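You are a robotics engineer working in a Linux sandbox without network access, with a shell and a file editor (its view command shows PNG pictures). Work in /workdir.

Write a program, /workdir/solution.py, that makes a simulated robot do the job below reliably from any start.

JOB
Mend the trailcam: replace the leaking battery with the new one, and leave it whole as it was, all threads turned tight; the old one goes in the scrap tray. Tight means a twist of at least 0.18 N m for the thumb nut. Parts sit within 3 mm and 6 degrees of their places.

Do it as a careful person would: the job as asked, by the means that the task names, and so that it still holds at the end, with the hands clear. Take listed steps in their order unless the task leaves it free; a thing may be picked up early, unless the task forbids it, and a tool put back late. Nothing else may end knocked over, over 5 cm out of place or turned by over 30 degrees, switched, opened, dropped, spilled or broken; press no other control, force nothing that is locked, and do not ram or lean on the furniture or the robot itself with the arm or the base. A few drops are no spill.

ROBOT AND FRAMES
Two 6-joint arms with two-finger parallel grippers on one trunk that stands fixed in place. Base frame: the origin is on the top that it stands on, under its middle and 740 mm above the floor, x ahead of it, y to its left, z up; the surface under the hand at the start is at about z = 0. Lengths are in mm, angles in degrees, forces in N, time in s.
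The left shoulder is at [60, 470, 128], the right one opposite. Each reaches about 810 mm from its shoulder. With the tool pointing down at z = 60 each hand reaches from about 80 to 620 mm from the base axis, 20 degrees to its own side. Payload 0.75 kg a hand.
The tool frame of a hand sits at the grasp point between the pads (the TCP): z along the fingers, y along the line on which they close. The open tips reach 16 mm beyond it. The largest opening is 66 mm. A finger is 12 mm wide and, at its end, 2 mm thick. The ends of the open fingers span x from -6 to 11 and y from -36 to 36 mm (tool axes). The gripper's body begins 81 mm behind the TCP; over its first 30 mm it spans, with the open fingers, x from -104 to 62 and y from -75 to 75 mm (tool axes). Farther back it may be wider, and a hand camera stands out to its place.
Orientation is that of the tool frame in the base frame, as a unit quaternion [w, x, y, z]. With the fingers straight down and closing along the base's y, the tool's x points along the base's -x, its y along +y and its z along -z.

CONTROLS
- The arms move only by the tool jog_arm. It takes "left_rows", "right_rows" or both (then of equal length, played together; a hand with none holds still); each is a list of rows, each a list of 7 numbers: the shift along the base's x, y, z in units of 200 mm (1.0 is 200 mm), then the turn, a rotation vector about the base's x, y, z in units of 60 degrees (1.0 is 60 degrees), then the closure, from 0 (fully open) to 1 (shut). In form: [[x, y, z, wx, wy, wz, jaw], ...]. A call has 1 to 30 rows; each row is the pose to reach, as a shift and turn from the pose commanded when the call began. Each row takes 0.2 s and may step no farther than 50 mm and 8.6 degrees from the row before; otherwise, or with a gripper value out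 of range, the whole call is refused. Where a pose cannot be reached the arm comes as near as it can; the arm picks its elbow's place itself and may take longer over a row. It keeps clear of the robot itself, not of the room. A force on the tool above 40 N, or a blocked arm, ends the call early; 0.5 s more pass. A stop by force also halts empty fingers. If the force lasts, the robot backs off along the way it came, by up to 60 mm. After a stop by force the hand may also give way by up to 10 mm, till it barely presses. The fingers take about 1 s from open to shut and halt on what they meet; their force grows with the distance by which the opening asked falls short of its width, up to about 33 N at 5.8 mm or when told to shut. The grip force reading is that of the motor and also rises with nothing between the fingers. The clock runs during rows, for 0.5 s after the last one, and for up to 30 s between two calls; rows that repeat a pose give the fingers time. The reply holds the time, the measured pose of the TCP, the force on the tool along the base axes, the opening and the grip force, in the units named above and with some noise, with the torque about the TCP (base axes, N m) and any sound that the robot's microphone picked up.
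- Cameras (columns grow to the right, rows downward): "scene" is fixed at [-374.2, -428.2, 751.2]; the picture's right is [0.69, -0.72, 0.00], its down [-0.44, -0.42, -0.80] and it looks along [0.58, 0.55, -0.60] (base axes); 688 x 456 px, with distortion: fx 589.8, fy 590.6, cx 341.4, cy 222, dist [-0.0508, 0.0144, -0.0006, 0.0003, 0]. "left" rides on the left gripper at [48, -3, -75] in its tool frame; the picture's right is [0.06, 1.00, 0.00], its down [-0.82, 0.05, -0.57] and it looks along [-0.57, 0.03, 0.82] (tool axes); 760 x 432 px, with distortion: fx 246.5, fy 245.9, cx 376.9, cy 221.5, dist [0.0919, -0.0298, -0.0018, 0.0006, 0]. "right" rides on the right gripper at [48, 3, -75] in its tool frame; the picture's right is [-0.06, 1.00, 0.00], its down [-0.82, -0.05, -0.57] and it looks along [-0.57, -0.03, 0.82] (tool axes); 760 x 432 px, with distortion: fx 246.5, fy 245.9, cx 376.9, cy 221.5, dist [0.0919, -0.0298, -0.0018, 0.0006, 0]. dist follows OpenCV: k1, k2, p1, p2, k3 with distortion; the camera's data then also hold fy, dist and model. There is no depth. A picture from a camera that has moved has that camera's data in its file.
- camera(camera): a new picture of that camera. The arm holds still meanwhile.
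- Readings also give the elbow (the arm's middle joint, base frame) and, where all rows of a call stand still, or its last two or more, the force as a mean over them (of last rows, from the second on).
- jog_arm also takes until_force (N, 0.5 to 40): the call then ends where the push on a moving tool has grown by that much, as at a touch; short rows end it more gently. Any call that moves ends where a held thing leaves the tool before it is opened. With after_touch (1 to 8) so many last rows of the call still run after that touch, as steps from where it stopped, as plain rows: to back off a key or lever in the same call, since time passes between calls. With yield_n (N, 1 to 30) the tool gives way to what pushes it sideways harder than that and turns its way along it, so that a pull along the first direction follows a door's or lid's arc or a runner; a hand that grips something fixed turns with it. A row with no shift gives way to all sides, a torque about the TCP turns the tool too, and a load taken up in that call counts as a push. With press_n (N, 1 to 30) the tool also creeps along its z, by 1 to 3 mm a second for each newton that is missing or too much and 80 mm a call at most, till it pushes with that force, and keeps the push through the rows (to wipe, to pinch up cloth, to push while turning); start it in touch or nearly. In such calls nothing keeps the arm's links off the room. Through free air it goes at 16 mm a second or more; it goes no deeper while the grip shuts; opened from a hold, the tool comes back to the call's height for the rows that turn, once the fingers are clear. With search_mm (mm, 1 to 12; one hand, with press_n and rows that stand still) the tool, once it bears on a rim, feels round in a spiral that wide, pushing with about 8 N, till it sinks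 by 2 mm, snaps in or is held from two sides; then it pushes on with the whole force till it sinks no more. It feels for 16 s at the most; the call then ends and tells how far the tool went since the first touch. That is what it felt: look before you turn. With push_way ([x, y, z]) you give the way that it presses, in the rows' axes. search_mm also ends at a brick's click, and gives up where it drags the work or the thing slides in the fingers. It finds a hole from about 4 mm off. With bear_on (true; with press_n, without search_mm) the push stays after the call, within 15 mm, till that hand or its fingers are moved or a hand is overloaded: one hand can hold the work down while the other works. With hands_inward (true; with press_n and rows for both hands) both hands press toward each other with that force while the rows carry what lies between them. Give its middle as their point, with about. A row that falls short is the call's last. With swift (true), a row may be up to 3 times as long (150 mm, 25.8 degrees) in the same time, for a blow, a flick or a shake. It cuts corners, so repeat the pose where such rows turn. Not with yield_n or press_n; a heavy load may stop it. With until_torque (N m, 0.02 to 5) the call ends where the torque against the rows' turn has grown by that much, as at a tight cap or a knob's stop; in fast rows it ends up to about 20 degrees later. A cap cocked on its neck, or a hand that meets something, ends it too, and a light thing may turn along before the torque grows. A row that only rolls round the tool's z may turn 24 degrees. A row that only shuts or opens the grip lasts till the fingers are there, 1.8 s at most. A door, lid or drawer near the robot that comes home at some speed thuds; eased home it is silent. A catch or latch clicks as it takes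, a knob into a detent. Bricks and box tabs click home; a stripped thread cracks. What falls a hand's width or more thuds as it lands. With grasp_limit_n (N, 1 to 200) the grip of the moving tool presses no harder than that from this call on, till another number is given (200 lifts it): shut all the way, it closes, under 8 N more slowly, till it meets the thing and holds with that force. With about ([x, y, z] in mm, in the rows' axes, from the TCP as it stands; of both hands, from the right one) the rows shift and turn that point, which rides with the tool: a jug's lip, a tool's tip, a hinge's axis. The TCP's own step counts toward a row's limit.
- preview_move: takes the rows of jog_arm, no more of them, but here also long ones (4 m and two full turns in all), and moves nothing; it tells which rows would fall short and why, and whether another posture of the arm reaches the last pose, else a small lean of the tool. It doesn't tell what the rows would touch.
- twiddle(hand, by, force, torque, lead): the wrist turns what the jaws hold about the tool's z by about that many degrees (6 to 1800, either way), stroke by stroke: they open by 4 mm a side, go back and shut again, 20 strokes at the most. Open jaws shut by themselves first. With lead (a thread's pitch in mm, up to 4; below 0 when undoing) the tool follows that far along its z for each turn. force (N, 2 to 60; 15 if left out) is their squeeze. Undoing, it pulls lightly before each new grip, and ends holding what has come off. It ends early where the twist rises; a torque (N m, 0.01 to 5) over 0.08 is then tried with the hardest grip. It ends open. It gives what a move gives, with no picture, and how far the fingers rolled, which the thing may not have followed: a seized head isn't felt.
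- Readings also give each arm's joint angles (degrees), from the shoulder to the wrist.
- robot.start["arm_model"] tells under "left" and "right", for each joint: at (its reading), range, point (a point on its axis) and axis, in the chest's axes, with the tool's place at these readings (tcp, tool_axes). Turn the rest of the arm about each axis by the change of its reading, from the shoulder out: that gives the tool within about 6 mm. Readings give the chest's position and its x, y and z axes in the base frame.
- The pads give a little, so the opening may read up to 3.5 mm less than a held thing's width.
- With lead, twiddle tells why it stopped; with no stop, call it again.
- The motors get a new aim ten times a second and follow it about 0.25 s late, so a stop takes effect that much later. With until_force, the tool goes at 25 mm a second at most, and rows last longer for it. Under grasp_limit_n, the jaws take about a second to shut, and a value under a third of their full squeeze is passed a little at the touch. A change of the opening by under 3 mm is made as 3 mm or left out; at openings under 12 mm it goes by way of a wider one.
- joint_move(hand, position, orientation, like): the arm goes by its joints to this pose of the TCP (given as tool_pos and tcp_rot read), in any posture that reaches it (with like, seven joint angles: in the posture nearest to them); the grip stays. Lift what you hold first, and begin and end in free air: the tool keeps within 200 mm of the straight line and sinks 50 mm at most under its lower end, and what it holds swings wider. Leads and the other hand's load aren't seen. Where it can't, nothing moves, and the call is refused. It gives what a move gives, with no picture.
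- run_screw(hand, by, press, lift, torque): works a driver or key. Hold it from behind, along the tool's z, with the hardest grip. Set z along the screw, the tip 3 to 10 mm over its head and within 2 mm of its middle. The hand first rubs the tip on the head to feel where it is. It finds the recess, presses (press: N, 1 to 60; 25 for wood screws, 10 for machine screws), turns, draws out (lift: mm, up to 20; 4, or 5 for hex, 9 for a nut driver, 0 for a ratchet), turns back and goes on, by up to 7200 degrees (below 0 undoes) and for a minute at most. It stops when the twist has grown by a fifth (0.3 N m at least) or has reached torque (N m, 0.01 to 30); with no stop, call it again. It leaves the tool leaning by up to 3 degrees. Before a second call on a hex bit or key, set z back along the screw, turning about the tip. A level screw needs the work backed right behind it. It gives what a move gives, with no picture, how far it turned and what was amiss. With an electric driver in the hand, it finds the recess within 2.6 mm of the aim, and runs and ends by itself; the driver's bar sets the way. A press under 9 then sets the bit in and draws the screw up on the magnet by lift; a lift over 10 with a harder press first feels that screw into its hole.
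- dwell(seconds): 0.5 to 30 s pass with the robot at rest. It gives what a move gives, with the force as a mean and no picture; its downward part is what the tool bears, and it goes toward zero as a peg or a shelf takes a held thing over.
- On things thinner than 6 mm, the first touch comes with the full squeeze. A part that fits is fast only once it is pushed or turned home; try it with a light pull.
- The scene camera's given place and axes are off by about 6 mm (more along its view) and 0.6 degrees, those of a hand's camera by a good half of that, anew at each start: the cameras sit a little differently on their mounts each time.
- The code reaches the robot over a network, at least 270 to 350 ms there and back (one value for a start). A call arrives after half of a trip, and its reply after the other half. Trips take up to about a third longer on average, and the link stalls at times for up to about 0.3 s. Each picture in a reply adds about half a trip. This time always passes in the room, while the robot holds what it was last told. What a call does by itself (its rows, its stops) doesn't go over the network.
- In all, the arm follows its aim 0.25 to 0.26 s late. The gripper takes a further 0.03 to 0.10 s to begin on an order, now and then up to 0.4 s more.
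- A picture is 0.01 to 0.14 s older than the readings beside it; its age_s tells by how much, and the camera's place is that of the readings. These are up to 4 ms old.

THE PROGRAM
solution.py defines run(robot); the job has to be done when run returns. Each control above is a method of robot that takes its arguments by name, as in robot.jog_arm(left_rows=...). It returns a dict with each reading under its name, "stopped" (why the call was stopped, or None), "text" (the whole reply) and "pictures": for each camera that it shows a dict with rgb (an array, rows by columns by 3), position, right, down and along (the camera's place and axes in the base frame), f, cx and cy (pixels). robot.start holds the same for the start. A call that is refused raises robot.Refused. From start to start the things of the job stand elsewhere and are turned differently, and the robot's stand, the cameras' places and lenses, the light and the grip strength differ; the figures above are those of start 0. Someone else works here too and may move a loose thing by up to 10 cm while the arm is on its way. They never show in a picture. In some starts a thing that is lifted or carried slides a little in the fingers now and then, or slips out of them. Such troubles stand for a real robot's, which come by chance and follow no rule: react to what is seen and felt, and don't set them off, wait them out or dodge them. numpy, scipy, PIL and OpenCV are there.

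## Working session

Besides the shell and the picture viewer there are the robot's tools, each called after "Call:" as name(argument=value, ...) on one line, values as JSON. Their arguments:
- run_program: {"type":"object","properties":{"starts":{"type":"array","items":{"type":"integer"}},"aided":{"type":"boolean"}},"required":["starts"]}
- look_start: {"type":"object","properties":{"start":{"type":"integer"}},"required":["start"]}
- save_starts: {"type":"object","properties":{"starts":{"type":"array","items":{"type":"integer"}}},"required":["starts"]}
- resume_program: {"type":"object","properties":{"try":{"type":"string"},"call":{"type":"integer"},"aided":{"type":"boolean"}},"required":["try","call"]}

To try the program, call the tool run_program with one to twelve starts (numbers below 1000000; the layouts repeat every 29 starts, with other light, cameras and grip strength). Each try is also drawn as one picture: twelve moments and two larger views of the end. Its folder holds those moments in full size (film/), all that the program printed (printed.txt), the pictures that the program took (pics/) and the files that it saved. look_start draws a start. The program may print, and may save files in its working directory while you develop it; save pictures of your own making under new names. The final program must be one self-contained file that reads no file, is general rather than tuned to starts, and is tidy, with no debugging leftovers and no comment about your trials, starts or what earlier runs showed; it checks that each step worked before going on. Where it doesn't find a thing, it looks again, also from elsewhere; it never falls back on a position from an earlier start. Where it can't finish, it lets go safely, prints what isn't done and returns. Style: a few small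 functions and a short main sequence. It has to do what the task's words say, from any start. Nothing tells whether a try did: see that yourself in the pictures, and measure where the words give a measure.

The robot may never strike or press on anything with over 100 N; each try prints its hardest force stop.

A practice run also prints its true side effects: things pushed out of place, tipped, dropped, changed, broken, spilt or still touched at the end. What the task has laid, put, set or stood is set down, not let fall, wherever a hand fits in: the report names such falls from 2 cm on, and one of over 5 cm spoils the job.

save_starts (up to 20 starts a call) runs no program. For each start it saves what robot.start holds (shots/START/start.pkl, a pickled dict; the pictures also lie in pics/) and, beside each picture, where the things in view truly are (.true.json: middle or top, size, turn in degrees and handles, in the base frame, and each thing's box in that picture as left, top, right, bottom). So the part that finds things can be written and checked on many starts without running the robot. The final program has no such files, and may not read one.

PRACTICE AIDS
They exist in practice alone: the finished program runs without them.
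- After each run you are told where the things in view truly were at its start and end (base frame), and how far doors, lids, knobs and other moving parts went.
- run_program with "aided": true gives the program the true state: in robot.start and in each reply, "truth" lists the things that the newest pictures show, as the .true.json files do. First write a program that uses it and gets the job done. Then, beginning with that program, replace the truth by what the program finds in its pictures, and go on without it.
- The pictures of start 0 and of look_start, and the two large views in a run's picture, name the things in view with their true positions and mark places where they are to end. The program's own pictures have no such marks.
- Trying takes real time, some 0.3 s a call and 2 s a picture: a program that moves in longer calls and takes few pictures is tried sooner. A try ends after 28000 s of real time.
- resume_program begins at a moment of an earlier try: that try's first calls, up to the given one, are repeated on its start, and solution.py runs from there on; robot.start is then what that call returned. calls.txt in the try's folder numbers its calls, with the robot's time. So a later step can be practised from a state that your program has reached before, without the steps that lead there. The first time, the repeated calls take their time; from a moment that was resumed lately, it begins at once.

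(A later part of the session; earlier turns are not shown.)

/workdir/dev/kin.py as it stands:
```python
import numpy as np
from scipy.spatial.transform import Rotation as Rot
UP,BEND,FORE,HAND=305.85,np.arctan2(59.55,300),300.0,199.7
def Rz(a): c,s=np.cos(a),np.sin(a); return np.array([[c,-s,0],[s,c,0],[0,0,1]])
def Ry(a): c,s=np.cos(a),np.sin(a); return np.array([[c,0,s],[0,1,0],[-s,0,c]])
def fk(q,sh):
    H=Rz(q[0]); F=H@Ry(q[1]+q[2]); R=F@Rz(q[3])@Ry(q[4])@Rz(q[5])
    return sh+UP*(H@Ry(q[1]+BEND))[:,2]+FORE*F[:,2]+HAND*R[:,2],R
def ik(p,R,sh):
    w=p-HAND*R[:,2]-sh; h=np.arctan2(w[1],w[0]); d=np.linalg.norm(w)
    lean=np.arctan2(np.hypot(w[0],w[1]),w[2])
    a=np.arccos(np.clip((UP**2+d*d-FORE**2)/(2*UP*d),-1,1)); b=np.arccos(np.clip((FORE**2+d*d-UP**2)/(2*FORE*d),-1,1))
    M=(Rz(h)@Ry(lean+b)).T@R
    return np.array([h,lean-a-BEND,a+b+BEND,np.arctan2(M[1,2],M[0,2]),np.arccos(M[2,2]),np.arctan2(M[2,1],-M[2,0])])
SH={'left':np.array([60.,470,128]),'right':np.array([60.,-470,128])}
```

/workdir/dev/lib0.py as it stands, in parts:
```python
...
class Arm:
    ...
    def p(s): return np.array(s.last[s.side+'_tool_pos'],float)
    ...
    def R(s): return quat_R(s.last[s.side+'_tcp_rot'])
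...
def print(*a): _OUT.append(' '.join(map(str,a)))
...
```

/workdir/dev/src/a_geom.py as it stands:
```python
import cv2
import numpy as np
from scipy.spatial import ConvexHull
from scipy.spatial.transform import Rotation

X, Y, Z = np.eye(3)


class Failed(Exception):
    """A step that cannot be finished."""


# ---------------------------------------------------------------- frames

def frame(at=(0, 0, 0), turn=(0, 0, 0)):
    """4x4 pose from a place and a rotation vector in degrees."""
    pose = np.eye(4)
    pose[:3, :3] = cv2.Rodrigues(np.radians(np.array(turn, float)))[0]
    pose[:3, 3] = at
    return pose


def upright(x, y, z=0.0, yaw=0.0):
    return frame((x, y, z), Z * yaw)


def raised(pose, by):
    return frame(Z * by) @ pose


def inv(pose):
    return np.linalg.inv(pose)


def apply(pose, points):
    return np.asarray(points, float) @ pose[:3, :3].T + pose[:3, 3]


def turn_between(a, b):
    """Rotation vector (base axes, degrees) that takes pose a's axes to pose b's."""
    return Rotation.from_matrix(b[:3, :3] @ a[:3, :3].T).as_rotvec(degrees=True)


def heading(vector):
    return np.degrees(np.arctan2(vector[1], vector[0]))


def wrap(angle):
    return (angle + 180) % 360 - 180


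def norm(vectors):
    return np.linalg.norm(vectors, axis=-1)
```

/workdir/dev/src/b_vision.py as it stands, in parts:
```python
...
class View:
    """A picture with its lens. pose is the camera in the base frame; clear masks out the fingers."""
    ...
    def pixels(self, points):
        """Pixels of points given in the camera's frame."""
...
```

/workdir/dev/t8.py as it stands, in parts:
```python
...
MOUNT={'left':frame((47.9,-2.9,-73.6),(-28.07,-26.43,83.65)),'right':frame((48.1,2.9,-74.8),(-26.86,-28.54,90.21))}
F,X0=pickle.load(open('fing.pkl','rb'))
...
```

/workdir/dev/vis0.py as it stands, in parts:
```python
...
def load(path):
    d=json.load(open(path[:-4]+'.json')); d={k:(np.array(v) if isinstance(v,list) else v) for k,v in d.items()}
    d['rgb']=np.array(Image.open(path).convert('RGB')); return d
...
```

```bash
cd /workdir/dev && cat > t11.py <<'EOF'
exec(open('t8.py').read().split("if __name__")[0])
import kin
from scipy.optimize import least_squares
DATA=pickle.load(open('corr.pkl','rb'))
class L: pixels=View.pixels
def play(Q,w):
    s=np.zeros(6)
    for a,b in zip(Q[:-1],Q[1:]): s=np.clip(s+np.degrees(b-a)/w,-1,1)
    return s
def run(s,groups,w=.3):
    side,W,M,rows=DATA[s]
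    sizes=dict(off=6,mount=6,back=6,flex=2,base=6,gain=6,sin=6,cos=6,link=3); pri=dict(off=[3]*6,mount=[3,3,3,.4,.4,.4],back=[.5]*6,flex=[1,1],base=[5,5,5,1,1,1],gain=[2]*6,sin=[1]*6,cos=[1]*6,link=[3]*3)
    idx={};n=0
    for g in groups: idx[g]=slice(n,n+sizes[g]); n+=sizes[g]
    PR=np.concatenate([pri[g] for g in groups])
    for r in rows:
        r['l']=L(); r['l'].focal,r['l'].centre,r['l'].dist=r['focal'],r['centre'],r['dist']; r['s']=play(r['Q'],w)
    def cam(p,r):
        g=lambda k:p[idx[k]] if k in idx else np.zeros(sizes[k])
        q=r['q']; d=g('off')-g('back')*r['s']+g('gain')*(q-rows[0]['q'])+g('sin')*np.sin(q)+g('cos')*np.cos(q)
        d[1]+=g('flex')[0]*(np.sin(q[1]+kin.BEND)+.5*np.sin(q[1]+q[2])); d[2]+=g('flex')[1]*np.sin(q[1]+q[2])
        kin.UP,kin.FORE,kin.HAND=np.array([305.85,300,199.7])+g('link')
        T=np.eye(4); T[:3,3],T[:3,:3]=kin.fk(q+np.radians(d),kin.SH[side])
        return frame(g('base')[:3],g('base')[3:])@T@MOUNT[side]@frame(g('mount')[:3],g('mount')[3:])
    def res(p): return np.concatenate([((r['l'].pixels(apply(inv(cam(p,r))@W,r['pts']))-r['f'])*r['ac']).sum(1) for r in rows]+[p/PR*3])
    o=least_squares(res,np.zeros(n))
    # error at the nearest nut
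    E=[]
    for r in rows:
        C=cam(o.x,r); E.append(apply(C@r['T'],[[0,0,160]])[0]-apply(W,[[0,0,160]])[0])
    E=np.array(E)
    print(s,'rms px %.2f'%o.fun.std(),'err',E.std(0),*[f'{g} {o.x[idx[g]]}' for g in groups])
    return o,E
if __name__=='__main__':
  for G in (['off','mount'],['off','mount','back'],['off','mount','back','flex'],['off','mount','back','flex','base'],['off','mount','back','flex','gain']):
    for s in DATA: run(s,G)
    print()
  print({s:X0[(s,DATA[s][0])] for s in DATA})
EOF
time python3 t11.py
```

```text
0 rms px 2.68 err [1.24 0.75 2.83] off [ 0.98 -0.19  0.52 -3.77 -0.62  1.14] mount [ 3.27  2.16  6.47  0.78 -0.33 -0.26]
2 rms px 1.97 err [1.3  1.2  2.13] off [ 0.83  0.3  -0.27  1.41  2.17 -2.26] mount [ 0.3   8.14 -2.41  0.33  0.05 -0.02]
5 rms px 2.25 err [0.87 0.83 0.92] off [-0.36  0.73 -0.64  1.62  0.49 -0.63] mount [-1.74  0.29 -0.54 -0.03  0.73  0.53]
13 rms px 0.44 err [0.19 0.36 0.35] off [ 0.04  0.1  -0.15  0.07  0.36 -0.41] mount [0.83 3.68 4.25 0.32 0.34 0.22]

0 rms px 2.64 err [1.22 0.73 2.83] off [ 0.97 -0.08  0.57 -3.78 -0.66  1.08] mount [ 3.04  2.76  5.61  0.76 -0.28 -0.23] back [-0.04 -0.   -0.02 -0.09 -0.03 -0.09]
2 rms px 1.95 err [1.28 1.17 2.14] off [ 0.83  0.36 -0.42  1.41  2.28 -2.26] mount [ 0.26  7.89 -2.19  0.32  0.05 -0.02] back [-0.01 -0.04 -0.06  0.03  0.   -0.07]
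5 rms px 2.24 err [0.89 0.82 0.86] off [-0.36  0.75 -0.65  1.62  0.49 -0.66] mount [-1.77  0.3  -0.64 -0.05  0.73  0.53] back [ 0.03  0.03 -0.01 -0.01  0.01  0.06]
13 rms px 0.42 err [0.19 0.34 0.36] off [ 0.04  0.12 -0.2   0.07  0.4  -0.4 ] mount [0.86 3.57 4.36 0.32 0.34 0.21] back [-0.    0.01 -0.02 -0.   -0.01 -0.06]

0 rms px 2.64 err [1.24 0.73 2.86] off [ 0.97 -0.17  0.84 -3.78 -0.71  1.09] mount [ 3.07  2.93  5.57  0.79 -0.28 -0.23] back [-0.04  0.   -0.02 -0.09 -0.04 -0.08] flex [ 0.07 -0.22]
2 rms px 1.94 err [1.27 1.18 2.16] off [ 0.83  0.36 -4.86  1.4   2.54 -2.24] mount [ 0.25  7.29 -1.32  0.32  0.06 -0.01] back [-0.   -0.02 -0.05  0.03  0.01 -0.06] flex [0.07 4.19]
5 rms px 2.24 err [0.88 0.84 0.85] off [-0.34  0.44  2.64  1.6   0.19 -0.63] mount [-1.72  1.28 -1.16  0.06  0.73  0.53] back [ 0.03  0.03 -0.02 -0.02  0.    0.08] flex [ 0.23 -2.96]
13 rms px 0.42 err [0.19 0.35 0.41] off [ 0.03  0.22 -0.08  0.08  0.44 -0.4 ] mount [0.87 3.4  4.36 0.29 0.33 0.21] back [-0.    0.   -0.02 -0.   -0.01 -0.06] flex [-0.1  -0.17]

0 rms px 2.62 err [1.23 0.64 2.85] off [ 1.23 -0.22  2.1  -4.01 -1.03  1.26] mount [ 3.59  1.48  7.22  0.71 -0.39 -0.31] back [-0.04  0.01 -0.01 -0.07 -0.02 -0.07] flex [ 0.02 -1.21] base [-0.46 -0.74  3.79 -0.13  0.45 -0.06]
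2 rms px 1.71 err [1.12 0.83 2.08] off [-0.19 -1.71 -1.31  1.79  2.74 -3.14] mount [-0.76  6.36 -1.05  0.24  0.12  0.03] back [-0.01 -0.03 -0.05  0.04 -0.02 -0.01] flex [0.19 1.14] base [ 2.55  3.59 -7.03  0.75  1.28 -0.75]
5 rms px 2.22 err [1.   1.04 0.87] off [-0.41 -1.26 -0.6   1.73  1.21 -0.61] mount [-1.7   2.72 -3.62  0.03  0.73  0.53] back [ 0.03  0.01 -0.03 -0.03 -0.01  0.06] flex [ 0.41 -0.41] base [ -0.61   0.02 -15.8    0.93   0.79   0.07]
13 rms px 0.38 err [0.2  0.3  0.33] off [ 0.1  -0.37 -0.25 -0.08  0.32 -0.37] mount [1.02 3.02 4.6  0.22 0.29 0.18] back [-0.   -0.01 -0.03 -0.   -0.01 -0.08] flex [-0.15 -0.04] base [ 0.43  2.9  -5.57  0.88 -0.09 -0.01]

0 rms px 2.60 err [1.09 0.57 2.94] off [ 0.98 -0.76  2.   -3.79 -0.42  1.11] mount [ 3.17  2.77  5.73  0.66 -0.32 -0.26] back [-0.05  0.   -0.02 -0.1  -0.   -0.07] flex [ 0.92 -1.82] gain [ 0.64 -0.2   0.57  0.54  0.11  0.36]
2 rms px 1.90 err [1.27 1.11 2.2 ] off [ 0.79 -1.21 -4.73  1.46  3.25 -2.17] mount [0.17 4.74 1.38 0.3  0.09 0.02] back [-0.02 -0.04 -0.05  0.04 -0.02  0.  ] flex [2.06 3.08] gain [-0.89 -1.95  0.01 -0.88 -0.53 -0.07]
5 rms px 2.21 err [1.04 0.97 0.84] off [-0.41 -0.12  0.18  1.81  0.82 -0.71] mount [-1.79 -0.78  1.26  0.04  0.72  0.53] back [ 0.02 -0.02 -0.04 -0.05  0.    0.15] flex [ 1.06 -1.25] gain [-0.23 -0.86  0.04 -1.67 -0.07  0.16]
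13 rms px 0.40 err [0.23 0.35 0.35] off [ 0.03  0.18 -0.17  0.11  0.65 -0.43] mount [0.87 3.01 5.15 0.26 0.32 0.2 ] back [-0.    0.   -0.02 -0.01 -0.   -0.06] flex [-0.05 -0.32] gain [ 0.34  0.35  0.3  -0.08  0.12  0.04]

{0: array([ 2.16, -1.29,  5.69, -0.08, -0.03,  0.41]), 2: array([-0.3 ,  1.96,  2.49, -0.37,  0.1 , -0.18]), 5: array([ 0.94, -2.61,  2.34, -0.24,  0.04, -0.02]), 13: array([ 1.05,  1.67,  5.64, -0.14,  0.35, -0.23])}
real	0m14.993s
user	0m27.740s
sys	0m0.144s
```

```bash
cd /workdir/dev && cat > t12.py <<'EOF'
exec(open('t11.py').read().split("if __name__=='__main__':\n  for G")[0])
for s in (0,5):
    o,E=run(s,['off','mount']); k=0
    for r,e in zip(DATA[s][3],E):
        n=len(r['pts']); print(n,'%.2f sc %.2f'%(np.sqrt((o.fun[k:k+n]**2).mean()),r['sc']),e,np.degrees(r['q']).round(0)); k+=n
EOF
OMP_NUM_THREADS=1 python3 t12.py
```

```text
0 rms px 2.68 err [1.24 0.75 2.83] off [ 0.98 -0.19  0.52 -3.77 -0.62  1.14] mount [ 3.27  2.16  6.47  0.78 -0.33 -0.26]
265 0.89 sc 0.95 [ 0.32 -0.86 -0.28] [ 82.  14.  61.  -5. 106.   1.]
263 0.52 sc 0.95 [-0.11 -0.38  0.1 ] [ 82.  15.  61.  -5. 105.   0.]
348 1.23 sc 0.96 [-0.01  0.04  0.36] [ 75.  12.  74.   5.  93. -45.]
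326 1.17 sc 0.97 [-1.32 -0.56 -0.5 ] [ 72.  16.  71.  -4.  94. -88.]
333 1.29 sc 0.94 [-1.38 -1.49 -1.01] [  74.   23.   57.   -3.   96. -126.]
323 1.55 sc 0.97 [-0.19 -0.15 -0.97] [  73.   22.   51.    5.  106. -104.]
324 0.85 sc 0.97 [-0.88 -0.12 -0.42] [ 73.  16.  63.  -1. 104. -68.]
241 2.00 sc 0.85 [ 0.   -1.57 -0.54] [ 80.  16.  66.  -4. 102. -21.]
364 0.69 sc 0.99 [-0.19 -0.35 -0.17] [ 82.   8.  71.   1. 100.  22.]
294 1.59 sc 0.97 [-0.31 -0.88 -0.5 ] [85. 12. 69.  5. 99. 66.]
200 5.66 sc 0.63 [ 1.18 -0.53 -5.17] [ 82.  28.  51.  -1. 105. 152.]
216 14.88 sc 0.68 [  5.83  -0.82 -14.32] [ 85.  28.  43.   2. 112. 116.]
326 2.19 sc 0.96 [ 0.16 -0.77  0.66] [86. 14. 69. -6. 94. 76.]
304 1.10 sc 0.99 [-0.29  0.48  0.68] [82.  9. 80.  0. 88. 32.]
293 1.06 sc 0.97 [-0.24  0.08  0.83] [81.  9. 81.  0. 87. 32.]
371 0.62 sc 0.93 [-0.22  0.99 -0.04] [82. -3. 96. -4. 88.  3.]
302 0.65 sc 0.98 [ 0.45 -0.19 -0.5 ] [ 76.   4.  80.   4.  99. -14.]
347 1.03 sc 0.97 [-0.45  0.78 -1.62] [ 88. -16. 109.   1.  95.  18.]
378 0.59 sc 0.88 [-0.43  0.91 -0.39] [ 65.  -9. 102.   0.  86. -45.]
362 0.53 sc 0.99 [-0.01  0.22  0.  ] [82.  5. 85.  6. 90. 32.]
373 0.85 sc 0.97 [-0.21  0.77 -0.08] [81.  5. 85.  6. 91. 32.]
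386 0.50 sc 0.92 [ 0.11  0.95 -0.05] [ 77. -11.  98.   3.  90.  -2.]
369 0.68 sc 0.98 [-0.27  1.36 -0.24] [ 63. -13. 108.   4.  89. -37.]
381 0.71 sc 0.99 [-0.44 -0.6  -0.53] [ 83.   4.  74.   1. 102.  23.]
363 0.37 sc 0.95 [-0.03 -0.14 -0.62] [ 81.  -4.  85.  -2. 101.   1.]
357 0.58 sc 0.90 [0.22 0.52 0.03] [80. -7. 96. -1. 90.  0.]
395 0.52 sc 0.98 [-0.54  0.47 -0.19] [82. -7. 96. -0. 90.  2.]
5 rms px 2.25 err [0.87 0.83 0.92] off [-0.36  0.73 -0.64  1.62  0.49 -0.63] mount [-1.74  0.29 -0.54 -0.03  0.73  0.53]
333 1.08 sc 0.99 [0.25 0.67 0.56] [-54.   8.  70.  -5. 104.   2.]
327 1.08 sc 0.98 [-0.24  0.61  0.99] [-54.   9.  70.  -5. 104.   2.]
326 1.97 sc 0.98 [ 0.03 -0.48  0.92] [-62.   6.  82.   5.  90. -45.]
329 1.40 sc 0.98 [ 0.45 -0.59  0.22] [-65.  10.  79.  -4.  91. -88.]
376 1.88 sc 0.99 [ 0.52 -0.05 -0.07] [ -63.   17.   67.   -3.   92. -126.]
269 1.60 sc 0.96 [ 0.12  0.51 -1.38] [ -60.   27.   44.   -2.  115. -154.]
157 11.75 sc 0.66 [-3.44  0.11  3.57] [ -63.   15.   63.    5.  102. -106.]
162 11.68 sc 0.65 [-2.96 -0.31  3.32] [ -62.   15.   64.    4.  102. -104.]
312 1.62 sc 0.97 [-0.02 -0.4  -0.26] [-64.  10.  72.  -1. 102. -68.]
302 0.91 sc 0.96 [ 0.07 -0.27  0.47] [-56.  10.  75.  -4. 100. -20.]
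328 0.58 sc 0.92 [ 0.12 -0.03  0.23] [-54.   2.  78.   1.  98.  23.]
370 0.37 sc 0.99 [ 0.07 -0.19  0.19] [-51.   7.  77.   5.  97.  67.]
302 0.59 sc 0.98 [0.24 0.6  0.48] [-53.  14.  69.   3.  98. 104.]
308 0.61 sc 1.00 [0.32 0.29 0.37] [-53.  14.  67.   4.  99. 104.]
297 1.41 sc 0.94 [0.36 1.19 0.59] [-53.  25.  55.   1. 106. 144.]
308 1.57 sc 0.99 [0.7  0.85 0.69] [-54.  21.  62.  -1. 101. 152.]
276 0.77 sc 0.93 [0.21 0.39 0.2 ] [-51.  20.  57.   2. 107. 116.]
373 0.70 sc 0.99 [0.39 0.67 0.88] [-50.   8.  76.  -6.  92.  77.]
293 0.67 sc 0.99 [ 0.14 -0.76  0.71] [-54.   3.  87.   0.  86.  33.]
291 0.64 sc 0.99 [ 0.18 -0.63  0.64] [-54.   3.  87.   0.  86.  33.]
416 0.61 sc 0.99 [ 0.19 -0.94  0.82] [-54.  -9. 102.  -4.  88.   4.]
338 0.98 sc 0.97 [-0.63 -0.24 -0.05] [-61.  -1.  87.   4.  98. -14.]
350 0.99 sc 0.99 [ 0.76 -3.27  0.29] [-48. -22. 114.   1.  96.  19.]
417 1.08 sc 0.99 [-0.23 -0.75 -0.57] [-73. -14. 107.   1.  86. -46.]
336 0.52 sc 0.98 [ 0.03 -1.18  0.47] [-54.  -1.  92.   6.  89.  32.]
336 0.41 sc 0.98 [ 0.09 -0.84  0.24] [-54.  -0.  91.   5.  89.  32.]
420 0.33 sc 1.00 [-0.05 -0.66  0.04] [-59. -17. 103.   3.  90.  -2.]
452 0.88 sc 1.00 [ 0.02 -1.19 -0.64] [-76. -18. 113.   4.  89. -39.]
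343 0.47 sc 0.94 [-0.04 -0.27 -0.37] [-53.  -1.  81.   1. 101.  24.]
397 0.86 sc 1.00 [ 0.9  -0.02 -0.03] [-55. -10.  91.  -1. 100.   1.]
415 0.49 sc 0.99 [ 0.15 -0.99  0.72] [-56. -13. 102.  -1.  90.   0.]
417 0.47 sc 1.00 [ 0.38 -1.01  0.5 ] [-57. -15. 104.  -1.  90.  -1.]
```

```bash
cd /workdir/dev && sed -i "s/^DATA=pickle.load(open('corr.pkl','rb'))/DATA={s:(*d[:3],[r for r in d[3] if r['sc']>.87]) for s,d in pickle.load(open('corr.pkl','rb')).items()}/" t11.py && OMP_NUM_THREADS=1 python3 t11.py
```

```text
0 rms px 0.61 err [0.52 0.6  0.54] off [ 1.22  0.17  0.45 -4.19 -0.5   1.12] mount [1.78 1.73 4.86 0.29 0.09 0.06]
2 rms px 0.91 err [0.58 0.94 0.71] off [ 0.75  0.16 -0.25  1.55  2.16 -2.22] mount [ 0.28  6.77 -1.47  0.11  0.07 -0.  ]
5 rms px 0.51 err [0.38 0.56 0.4 ] off [-0.73  0.27  0.14  2.17 -0.17 -0.68] mount [ 0.75 -0.06 -0.34 -0.23  0.1   0.04]
13 rms px 0.44 err [0.19 0.36 0.35] off [ 0.03  0.1  -0.15  0.08  0.36 -0.42] mount [0.82 3.7  4.24 0.32 0.35 0.22]

0 rms px 0.56 err [0.48 0.55 0.48] off [ 1.22  0.31  0.26 -4.19 -0.35  1.11] mount [1.73 1.71 4.74 0.28 0.11 0.07] back [ 0.01 -0.04 -0.07 -0.02 -0.04 -0.04]
2 rms px 0.87 err [0.56 0.91 0.68] off [ 0.75  0.24 -0.3   1.55  2.2  -2.22] mount [ 0.23  6.83 -1.7   0.09  0.08  0.  ] back [ 0.02 -0.01 -0.04 -0.03  0.01 -0.04]
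5 rms px 0.48 err [0.37 0.54 0.4 ] off [-0.74  0.28  0.15  2.18 -0.18 -0.71] mount [ 0.73 -0.05 -0.46 -0.24  0.1   0.04] back [ 0.    0.03 -0.01 -0.02 -0.01  0.02]
13 rms px 0.42 err [0.19 0.34 0.36] off [ 0.03  0.12 -0.2   0.08  0.4  -0.41] mount [0.85 3.6  4.36 0.32 0.34 0.21] back [-0.    0.   -0.02 -0.   -0.01 -0.06]

0 rms px 0.54 err [0.39 0.55 0.32] off [ 1.19  0.74 -0.85 -4.17 -0.16  1.08] mount [1.72 1.02 4.59 0.15 0.11 0.07] back [ 0.01 -0.05 -0.06 -0.02 -0.03 -0.07] flex [-0.35  0.88]
2 rms px 0.84 err [0.56 0.88 0.43] off [ 0.73  0.67 -4.18  1.57  2.6  -2.23] mount [ 0.26  5.54 -0.95 -0.05  0.07 -0.  ] back [ 0.02 -0.02 -0.03 -0.02  0.02 -0.06] flex [-0.31  3.42]
5 rms px 0.46 err [0.36 0.52 0.46] off [-0.77  0.63  0.29  2.21 -0.06 -0.75] mount [ 0.7  -0.63 -0.61 -0.37  0.09  0.04] back [ 0.01  0.01 -0.01 -0.02 -0.   -0.01] flex [-0.32 -0.31]
13 rms px 0.41 err [0.19 0.34 0.41] off [ 0.02  0.23  0.08  0.09  0.43 -0.41] mount [0.87 3.42 4.34 0.29 0.33 0.21] back [-0.   -0.   -0.02  0.   -0.01 -0.07] flex [-0.12 -0.33]

0 rms px 0.46 err [0.31 0.32 0.27] off [ 1.03 -0.47  1.15 -3.91 -0.57  1.2 ] mount [ 1.85 -0.7   6.1   0.02  0.14  0.09] back [ 0.   -0.04 -0.04 -0.   -0.01 -0.06] flex [-0.19 -0.33] base [ 0.62 -0.91 -2.69 -0.89 -0.15  0.28]
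2 rms px 0.38 err [0.18 0.56 0.48] off [ 0.06 -0.96 -0.16  1.79  2.57 -2.9 ] mount [-0.56  4.11  0.52 -0.08  0.13  0.04] back [ 0.01 -0.02 -0.03 -0.   -0.01  0.  ] flex [-0.02  0.17] base [ 2.28  1.61 -1.28  0.35  0.79 -0.67]
5 rms px 0.38 err [0.27 0.43 0.36] off [-0.47  0.27  1.29  1.97 -0.31 -0.63] mount [ 0.95 -1.74  0.87 -0.38  0.05  0.01] back [-0.    0.01 -0.01 -0.   -0.    0.01] flex [-0.05 -0.82] base [ 0.25 -0.32  1.35  0.2  -0.35 -0.15]
13 rms px 0.37 err [0.2  0.3  0.33] off [ 0.08 -0.37 -0.15 -0.06  0.33 -0.38] mount [1.   3.04 4.56 0.22 0.3  0.18] back [-0.   -0.01 -0.03 -0.   -0.01 -0.08] flex [-0.16 -0.14] base [ 0.41  2.88 -5.68  0.89 -0.07 -0.01]

0 rms px 0.48 err [0.35 0.27 0.37] off [ 1.21  0.28  0.44 -4.25 -0.12  1.17] mount [1.86 1.43 3.88 0.07 0.09 0.06] back [ 0.   -0.03 -0.04  0.01 -0.01 -0.06] flex [ 0.25 -0.48] gain [0.23 0.12 0.52 0.7  0.37 0.02]
2 rms px 0.74 err [0.57 0.6  0.54] off [ 0.7  -0.23 -2.7   1.56  3.11 -2.19] mount [ 0.11  4.3   0.13 -0.12  0.11  0.03] back [ 0.   -0.01 -0.02 -0.    0.01  0.01] flex [0.95 1.23] gain [-0.45 -0.68  0.44  0.2   0.01  0.01]
5 rms px 0.41 err [0.28 0.33 0.36] off [-0.76  0.25  0.61  2.17 -0.11 -0.75] mount [ 0.7  -0.07 -1.34 -0.39  0.09  0.04] back [-0.    0.02 -0.   -0.01 -0.    0.04] flex [ 0.16 -0.54] gain [0.01 0.1  0.4  0.49 0.5  0.01]
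13 rms px 0.40 err [0.23 0.33 0.36] off [ 0.02  0.23 -0.08  0.12  0.63 -0.44] mount [0.87 3.11 5.03 0.26 0.32 0.2 ] back [-0.    0.   -0.02 -0.   -0.   -0.07] flex [-0.11 -0.38] gain [ 0.34  0.39  0.3  -0.06  0.14  0.03]

{0: array([ 2.16, -1.29,  5.69, -0.08, -0.03,  0.41]), 2: array([-0.3 ,  1.96,  2.49, -0.37,  0.1 , -0.18]), 5: array([ 0.94, -2.61,  2.34, -0.24,  0.04, -0.02]), 13: array([ 1.05,  1.67,  5.64, -0.14,  0.35, -0.23])}
```

```bash
cd /workdir/dev && cat > t13.py <<'EOF'
exec(open('t11.py').read().split("def run(s")[0])
from kin import Rz,Ry,BEND
def fk7(q,up,sh):
    H=Rz(q[0]); U=H@Ry(q[1])@Rz(up); F=U@Ry(q[2]); R=F@Rz(q[3])@Ry(q[4])@Rz(q[5]); T=np.eye(4)
    T[:3,3]=sh+305.85*(U@Ry(BEND))[:,2]+300*F[:,2]+199.7*R[:,2]; T[:3,:3]=R; return T
PRI=dict(off=[3]*6,mount=[3,3,3,.4,.4,.4],flex=[1,1],base=[5,5,5,1,1,1],shift=[8]*3,tilt=[1,1],up=[3],tcp=[3]*3,offp=[2]*5,lens=[1,2,2],k=[1],gain=[1]*6)
def run(s,groups):
    side,W,M,rows=DATA[s]; idx={};n=0
    for g in groups: idx[g]=slice(n,n+len(PRI[g])); n+=len(PRI[g])
    PR=np.concatenate([PRI[g] for g in groups])
    def cam(p,r):
        g=lambda k:p[idx[k]] if k in idx else np.zeros(len(PRI[k]))
        q=r['q']; d=g('off')+g('gain')*(q-rows[0]['q'])
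        d[1]+=g('flex')[0]*(np.sin(q[1]+kin.BEND)+.5*np.sin(q[1]+q[2])); d[2]+=g('flex')[1]*np.sin(q[1]+q[2])
        T=fk7(q+np.radians(d),np.radians(g('up')[0]),kin.SH[side])
        if 'offp' in idx: T[:3,3]=fk7(q+np.radians(np.r_[g('offp'),0]),0,kin.SH[side])[:3,3]
        T[:3,3]+=g('k')[0]*(T[:3,3]-r['read'][:3,3])
        T[:3,:3]=frame(turn=g('tcp'))[:3,:3]@T[:3,:3]
        r['l']=L(); r['l'].focal,r['l'].centre,r['l'].dist=r['focal']*(1+g('lens')[0]/100),r['centre']+g('lens')[1:],r['dist']
        return frame(g('base')[:3]+g('shift'),g('base')[3:]+np.r_[g('tilt'),0])@T@MOUNT[side]@frame(g('mount')[:3],g('mount')[3:])
    def res(p):
        out=[]
        for r in rows:
            C=cam(p,r); out.append(((r['l'].pixels(apply(inv(C)@W,r['pts']))-r['f'])*r['ac']).sum(1))
        return np.concatenate(out+[p/PR*3])
    o=least_squares(res,np.zeros(n))
    E=np.array([apply(cam(o.x,r)@r['T'],[[0,0,160]])[0]-apply(W,[[0,0,160]])[0] for r in rows])
    print(s,'rms px %.2f'%o.fun.std(),'err',E.std(0),*[f'{g} {o.x[idx[g]]}' for g in groups])
for s in DATA: print(DATA[s][3][0]['reply']['chest position'],DATA[s][3][0]['reply']['chest axes'])
for G in ('off up','off shift','off tilt','off k','off offp','shift tcp','off shift tcp','off shift lens','off shift tcp lens flex','off offp shift tcp lens flex gain'):
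    for s in DATA: run(s,['mount']+G.split())
    print()
EOF
OMP_NUM_THREADS=1 python3 t13.py
```

```text
[0.1, 0.1, 128.0] [[1.0, 0.0, 0.0], [0.0, 1.0, 0.0], [0.0, 0.0, 1.0]]
[0.1, -0.1, 127.9] [[1.0, 0.0, 0.0], [0.0, 1.0, 0.0], [0.0, 0.0, 1.0]]
[0.1, -0.2, 128.0] [[1.0, 0.0, 0.0], [0.0, 1.0, 0.0], [0.0, 0.0, 1.0]]
[0.0, 0.1, 128.0] [[1.0, 0.0, 0.0], [0.0, 1.0, 0.0], [0.0, 0.0, 1.0]]
0 rms px 0.61 err [0.52 0.6  0.54] mount [1.78 1.73 4.86 0.29 0.09 0.06] off [ 1.21  0.17  0.45 -4.19 -0.5   1.12] up [0.02]
2 rms px 0.88 err [0.62 0.99 0.68] mount [ 0.81  7.11 -1.49  0.17 -0.01 -0.07] off [ 1.51  0.11 -0.14  1.65  2.07 -2.22] up [-0.87]
5 rms px 0.49 err [0.39 0.54 0.38] mount [ 0.53 -0.19 -0.44 -0.27  0.13  0.07] off [-1.16  0.31  0.1   2.16 -0.14 -0.73] up [0.44]
13 rms px 0.43 err [0.21 0.36 0.33] mount [0.69 3.64 4.2  0.31 0.37 0.24] off [-0.22  0.12 -0.17  0.08  0.37 -0.45] up [0.26]

0 rms px 0.51 err [0.36 0.31 0.3 ] mount [ 2.15 -0.3   5.87  0.1   0.07  0.04] off [ 1.38 -0.04  1.06 -4.09 -0.66  1.27] shift [2.24 2.16 3.81]
2 rms px 0.51 err [0.26 0.69 0.55] mount [-0.32  4.09  0.76 -0.06  0.09  0.01] off [-0.38 -0.21  0.02  1.41  2.47 -2.75] shift [9.68 0.67 2.02]
5 rms px 0.44 err [0.3  0.43 0.4 ] mount [ 0.75 -1.59  0.8  -0.35  0.1   0.04] off [-0.73  0.05  0.48  2.2  -0.19 -0.69] shift [ 0.72 -1.71  2.07]
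13 rms px 0.43 err [0.19 0.36 0.35] mount [0.82 3.51 4.43 0.32 0.35 0.22] off [ 0.04  0.08 -0.1   0.08  0.35 -0.41] shift [-0.04 -0.2   0.35]

0 rms px 0.51 err [0.38 0.33 0.35] mount [ 1.69 -0.77  6.71  0.09  0.13  0.08] off [ 1.13 -0.55  1.01 -4.09 -0.77  1.14] tilt [-0.73 -0.01]
2 rms px 0.61 err [0.39 0.61 0.5 ] mount [-0.28  2.96  2.2  -0.1   0.15  0.06] off [ 0.06 -1.59  0.43  2.1   2.06 -2.58] tilt [0.88 1.37]
5 rms px 0.41 err [0.27 0.43 0.3 ] mount [ 0.97 -2.18  1.52 -0.39  0.06  0.01] off [-0.54 -0.24  0.57  2.02 -0.41 -0.58] tilt [ 0.58 -0.02]
13 rms px 0.42 err [0.19 0.35 0.32] mount [0.96 3.39 4.49 0.3  0.33 0.2 ] off [ 0.18  0.08 -0.1  -0.04  0.32 -0.33] tilt [ 0.08 -0.18]

0 rms px 0.61 err [0.52 0.6  0.54] mount [1.79 1.73 4.85 0.29 0.09 0.05] off [ 1.22  0.17  0.45 -4.19 -0.5   1.12] k [0.]
2 rms px 0.90 err [0.57 0.96 0.75] mount [ 0.28  7.04 -1.62  0.14  0.08 -0.  ] off [ 0.68  0.2  -0.24  1.53  2.09 -2.28] k [0.06]
5 rms px 0.49 err [0.35 0.61 0.44] mount [ 0.84 -0.31 -0.12 -0.25  0.09  0.03] off [-0.71  0.35  0.07  2.22 -0.15 -0.73] k [-0.2]
13 rms px 0.43 err [0.2  0.36 0.39] mount [0.85 3.48 4.38 0.3  0.34 0.21] off [ 0.08  0.02 -0.17  0.1   0.47 -0.37] k [-0.5]

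0 rms px 0.57 err [0.39 0.43 0.4 ] mount [1.91 0.72 4.8  0.09 0.08 0.05] off [ 1.52  0.    0.   -4.15  0.3   1.39] offp [ 1.18 -0.18  0.82 -4.15 -1.16]
2 rms px 0.60 err [0.33 0.73 0.76] mount [ 0.12  5.74 -0.98 -0.06  0.11 -0.  ] off [-0.91 -1.14 -1.14  1.28  4.41 -3.42] offp [ 0.09 -0.56  0.61  3.15  1.02]
5 rms px 0.44 err [0.33 0.47 0.5 ] mount [ 0.86 -1.06  0.08 -0.37  0.07  0.02] off [-0.57 -0.23 -0.23  2.27  0.78 -0.54] offp [-0.66 -0.06  0.38  1.93 -0.65]
13 rms px 0.43 err [0.2  0.35 0.39] mount [0.87 3.54 4.32 0.3  0.34 0.21] off [ 0.02 -0.12 -0.12  0.11  0.56 -0.46] offp [ 0.09  0.03 -0.1  -0.06  0.26]

0 rms px 1.55 err [0.81 1.87 1.16] mount [ 4.2  -0.99  7.91 -0.06 -2.02  3.65] shift [5.07 0.47 1.01] tcp [-1.4  -4.25  3.76]
2 rms px 1.46 err [1.28 1.18 0.95] mount [-2.86  2.24  3.12 -0.31  1.93 -2.74] shift [7.43 9.39 7.21] tcp [ 2.83 -0.39 -0.52]
5 rms px 0.96 err [0.72 1.   0.77] mount [ 0.84 -2.58  1.52 -0.46  0.41 -0.73] shift [ 1.53 -0.06  0.9 ] tcp [ 1.6  -1.96 -0.58]
13 rms px 0.43 err [0.24 0.34 0.4 ] mount [ 0.61  3.11  4.73  0.26  0.53 -0.11] shift [0.23 0.58 0.89] tcp [ 0.37 -0.07  0.08]

0 rms px 0.49 err [0.35 0.34 0.3 ] mount [ 1.94 -0.62  6.15  0.05  0.13  0.09] off [ 1.34 -0.12  1.17 -3.76 -0.82  1.39] shift [2.79 2.04 4.35] tcp [-0.26 -0.39  0.15]
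2 rms px 0.45 err [0.22 0.66 0.59] mount [-0.51  4.28  0.8  -0.02  0.16  0.05] off [-0.4  -0.29  0.25  1.84  2.33 -3.35] shift [8.91 0.13 2.37] tcp [-0.3   0.54 -0.63]
5 rms px 0.42 err [0.31 0.46 0.43] mount [ 0.97 -1.82  0.97 -0.38  0.04 -0.  ] off [-0.69  0.05  0.38  1.91 -0.18 -0.6 ] shift [ 0.95 -1.3   1.92] tcp [ 0.31 -0.29  0.07]
13 rms px 0.42 err [0.22 0.34 0.37] mount [0.9  3.34 4.48 0.28 0.32 0.2 ] off [ 0.06  0.06 -0.12 -0.1   0.24 -0.45] shift [0.24 0.18 0.34] tcp [ 0.21 -0.2  -0.03]

0 rms px 0.49 err [0.73 0.59 0.31] mount [ 2.13  0.14  5.31 -0.   -0.15 -0.11] off [ 1.44  0.    1.02 -4.08 -0.65  1.49] shift [2.77 1.95 3.78] lens [ 0.17 -1.49  0.94]
2 rms px 0.50 err [0.52 1.   0.55] mount [-0.43  4.33  0.54 -0.14 -0.04 -0.08] off [-0.36 -0.31  0.03  1.41  2.55 -2.64] shift [9.78 0.12 0.94] lens [-0.08 -0.98  0.48]
5 rms px 0.44 err [0.52 0.56 0.38] mount [ 0.78 -1.16  0.44 -0.47  0.15  0.08] off [-0.72  0.03  0.46  2.2  -0.16 -0.73] shift [ 0.76 -1.73  1.54] lens [0.02 0.36 0.95]
13 rms px 0.43 err [0.21 0.35 0.35] mount [0.83 3.77 3.99 0.29 0.36 0.23] off [ 0.04  0.09 -0.12  0.08  0.35 -0.42] shift [-0.03 -0.13  0.31] lens [0.2  0.08 0.44]

0 rms px 0.48 err [0.62 0.58 0.27] mount [ 1.98 -0.17  5.52 -0.03 -0.05 -0.04] off [ 1.39 -0.27  0.51 -3.81 -0.77  1.54] shift [3.22 2.19 3.43] tcp [-0.3  -0.3   0.11] lens [ 0.17 -1.2   0.81] flex [0.1  0.63]
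2 rms px 0.44 err [0.49 0.92 0.57] mount [-0.61  4.68  0.4  -0.14  0.07 -0.01] off [-0.39 -0.65 -0.36  1.85  2.38 -3.28] shift [ 9.17 -0.57  0.54] tcp [-0.18  0.61 -0.63] lens [ 0.03 -0.69  0.86] flex [0.14 0.65]
5 rms px 0.41 err [0.47 0.57 0.44] mount [ 0.96 -1.65  0.83 -0.49  0.09  0.03] off [-0.71  0.39  0.64  1.94 -0.1  -0.6 ] shift [ 0.8  -0.9   2.21] tcp [ 0.16 -0.34  0.13] lens [-0.11  0.3   0.58] flex [-0.21 -0.38]
13 rms px 0.42 err [0.29 0.41 0.37] mount [0.89 3.49 4.25 0.26 0.25 0.15] off [ 0.08  0.11  0.04 -0.12  0.3  -0.41] shift [0.17 0.13 0.22] tcp [ 0.17 -0.24 -0.07] lens [ 0.07 -0.47  0.22] flex [-0.03 -0.19]

0 rms px 0.46 err [0.49 0.54 0.3 ] mount [ 2.12 -0.32  4.8  -0.14 -0.05 -0.04] off [ 0.79 -0.12 -0.12 -3.96 -0.15  1.56] offp [ 1.37  0.08  1.   -3.58  0.16] shift [4.37 4.64 3.77] tcp [-1.8   0.04  0.78] lens [ 0.08 -0.97  0.22] flex [-0.28 -0.6 ] gain [0.18 0.04 0.19 0.81 0.23 0.05]
2 rms px 0.42 err [0.36 0.77 0.55] mount [-0.82  3.71  1.17 -0.15  0.09  0.01] off [-0.56 -0.69 -0.69  2.5   2.91 -3.3 ] offp [-0.55 -0.2   0.05  1.11  3.11] shift [13.06 -0.11  2.63] tcp [ 0.1   1.4  -0.56] lens [ 0.04 -0.52  0.34] flex [0.04 0.02] gain [ 0.25 -0.04  0.32 -0.4   0.42 -0.06]
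5 rms px 0.39 err [0.37 0.38 0.39] mount [ 1.21 -1.64  0.69 -0.49  0.05  0.  ] off [-0.26  0.44  0.44  1.39  0.34 -0.59] offp [-0.61  0.24  0.48  2.48 -0.36] shift [-1.63 -2.07  2.74] tcp [ 0.82 -0.58 -0.26] lens [-0.27  0.28 -0.13] flex [-0.78 -0.53] gain [ 0.09  0.14 -0.02  0.54  0.47  0.01]
13 rms px 0.39 err [0.26 0.32 0.33] mount [1.07 2.89 4.6  0.15 0.31 0.19] off [-0.02 -0.4  -0.4  -0.19  0.51 -0.48] offp [ 0.07  0.25 -0.28  0.3   0.7 ] shift [-1.12 -0.92  1.09] tcp [ 1.39 -0.1  -0.02] lens [0.   0.13 0.03] flex [-0.56 -0.21] gain [-0.58  0.12 -0.04 -0.03 -0.02 -0.02]
```

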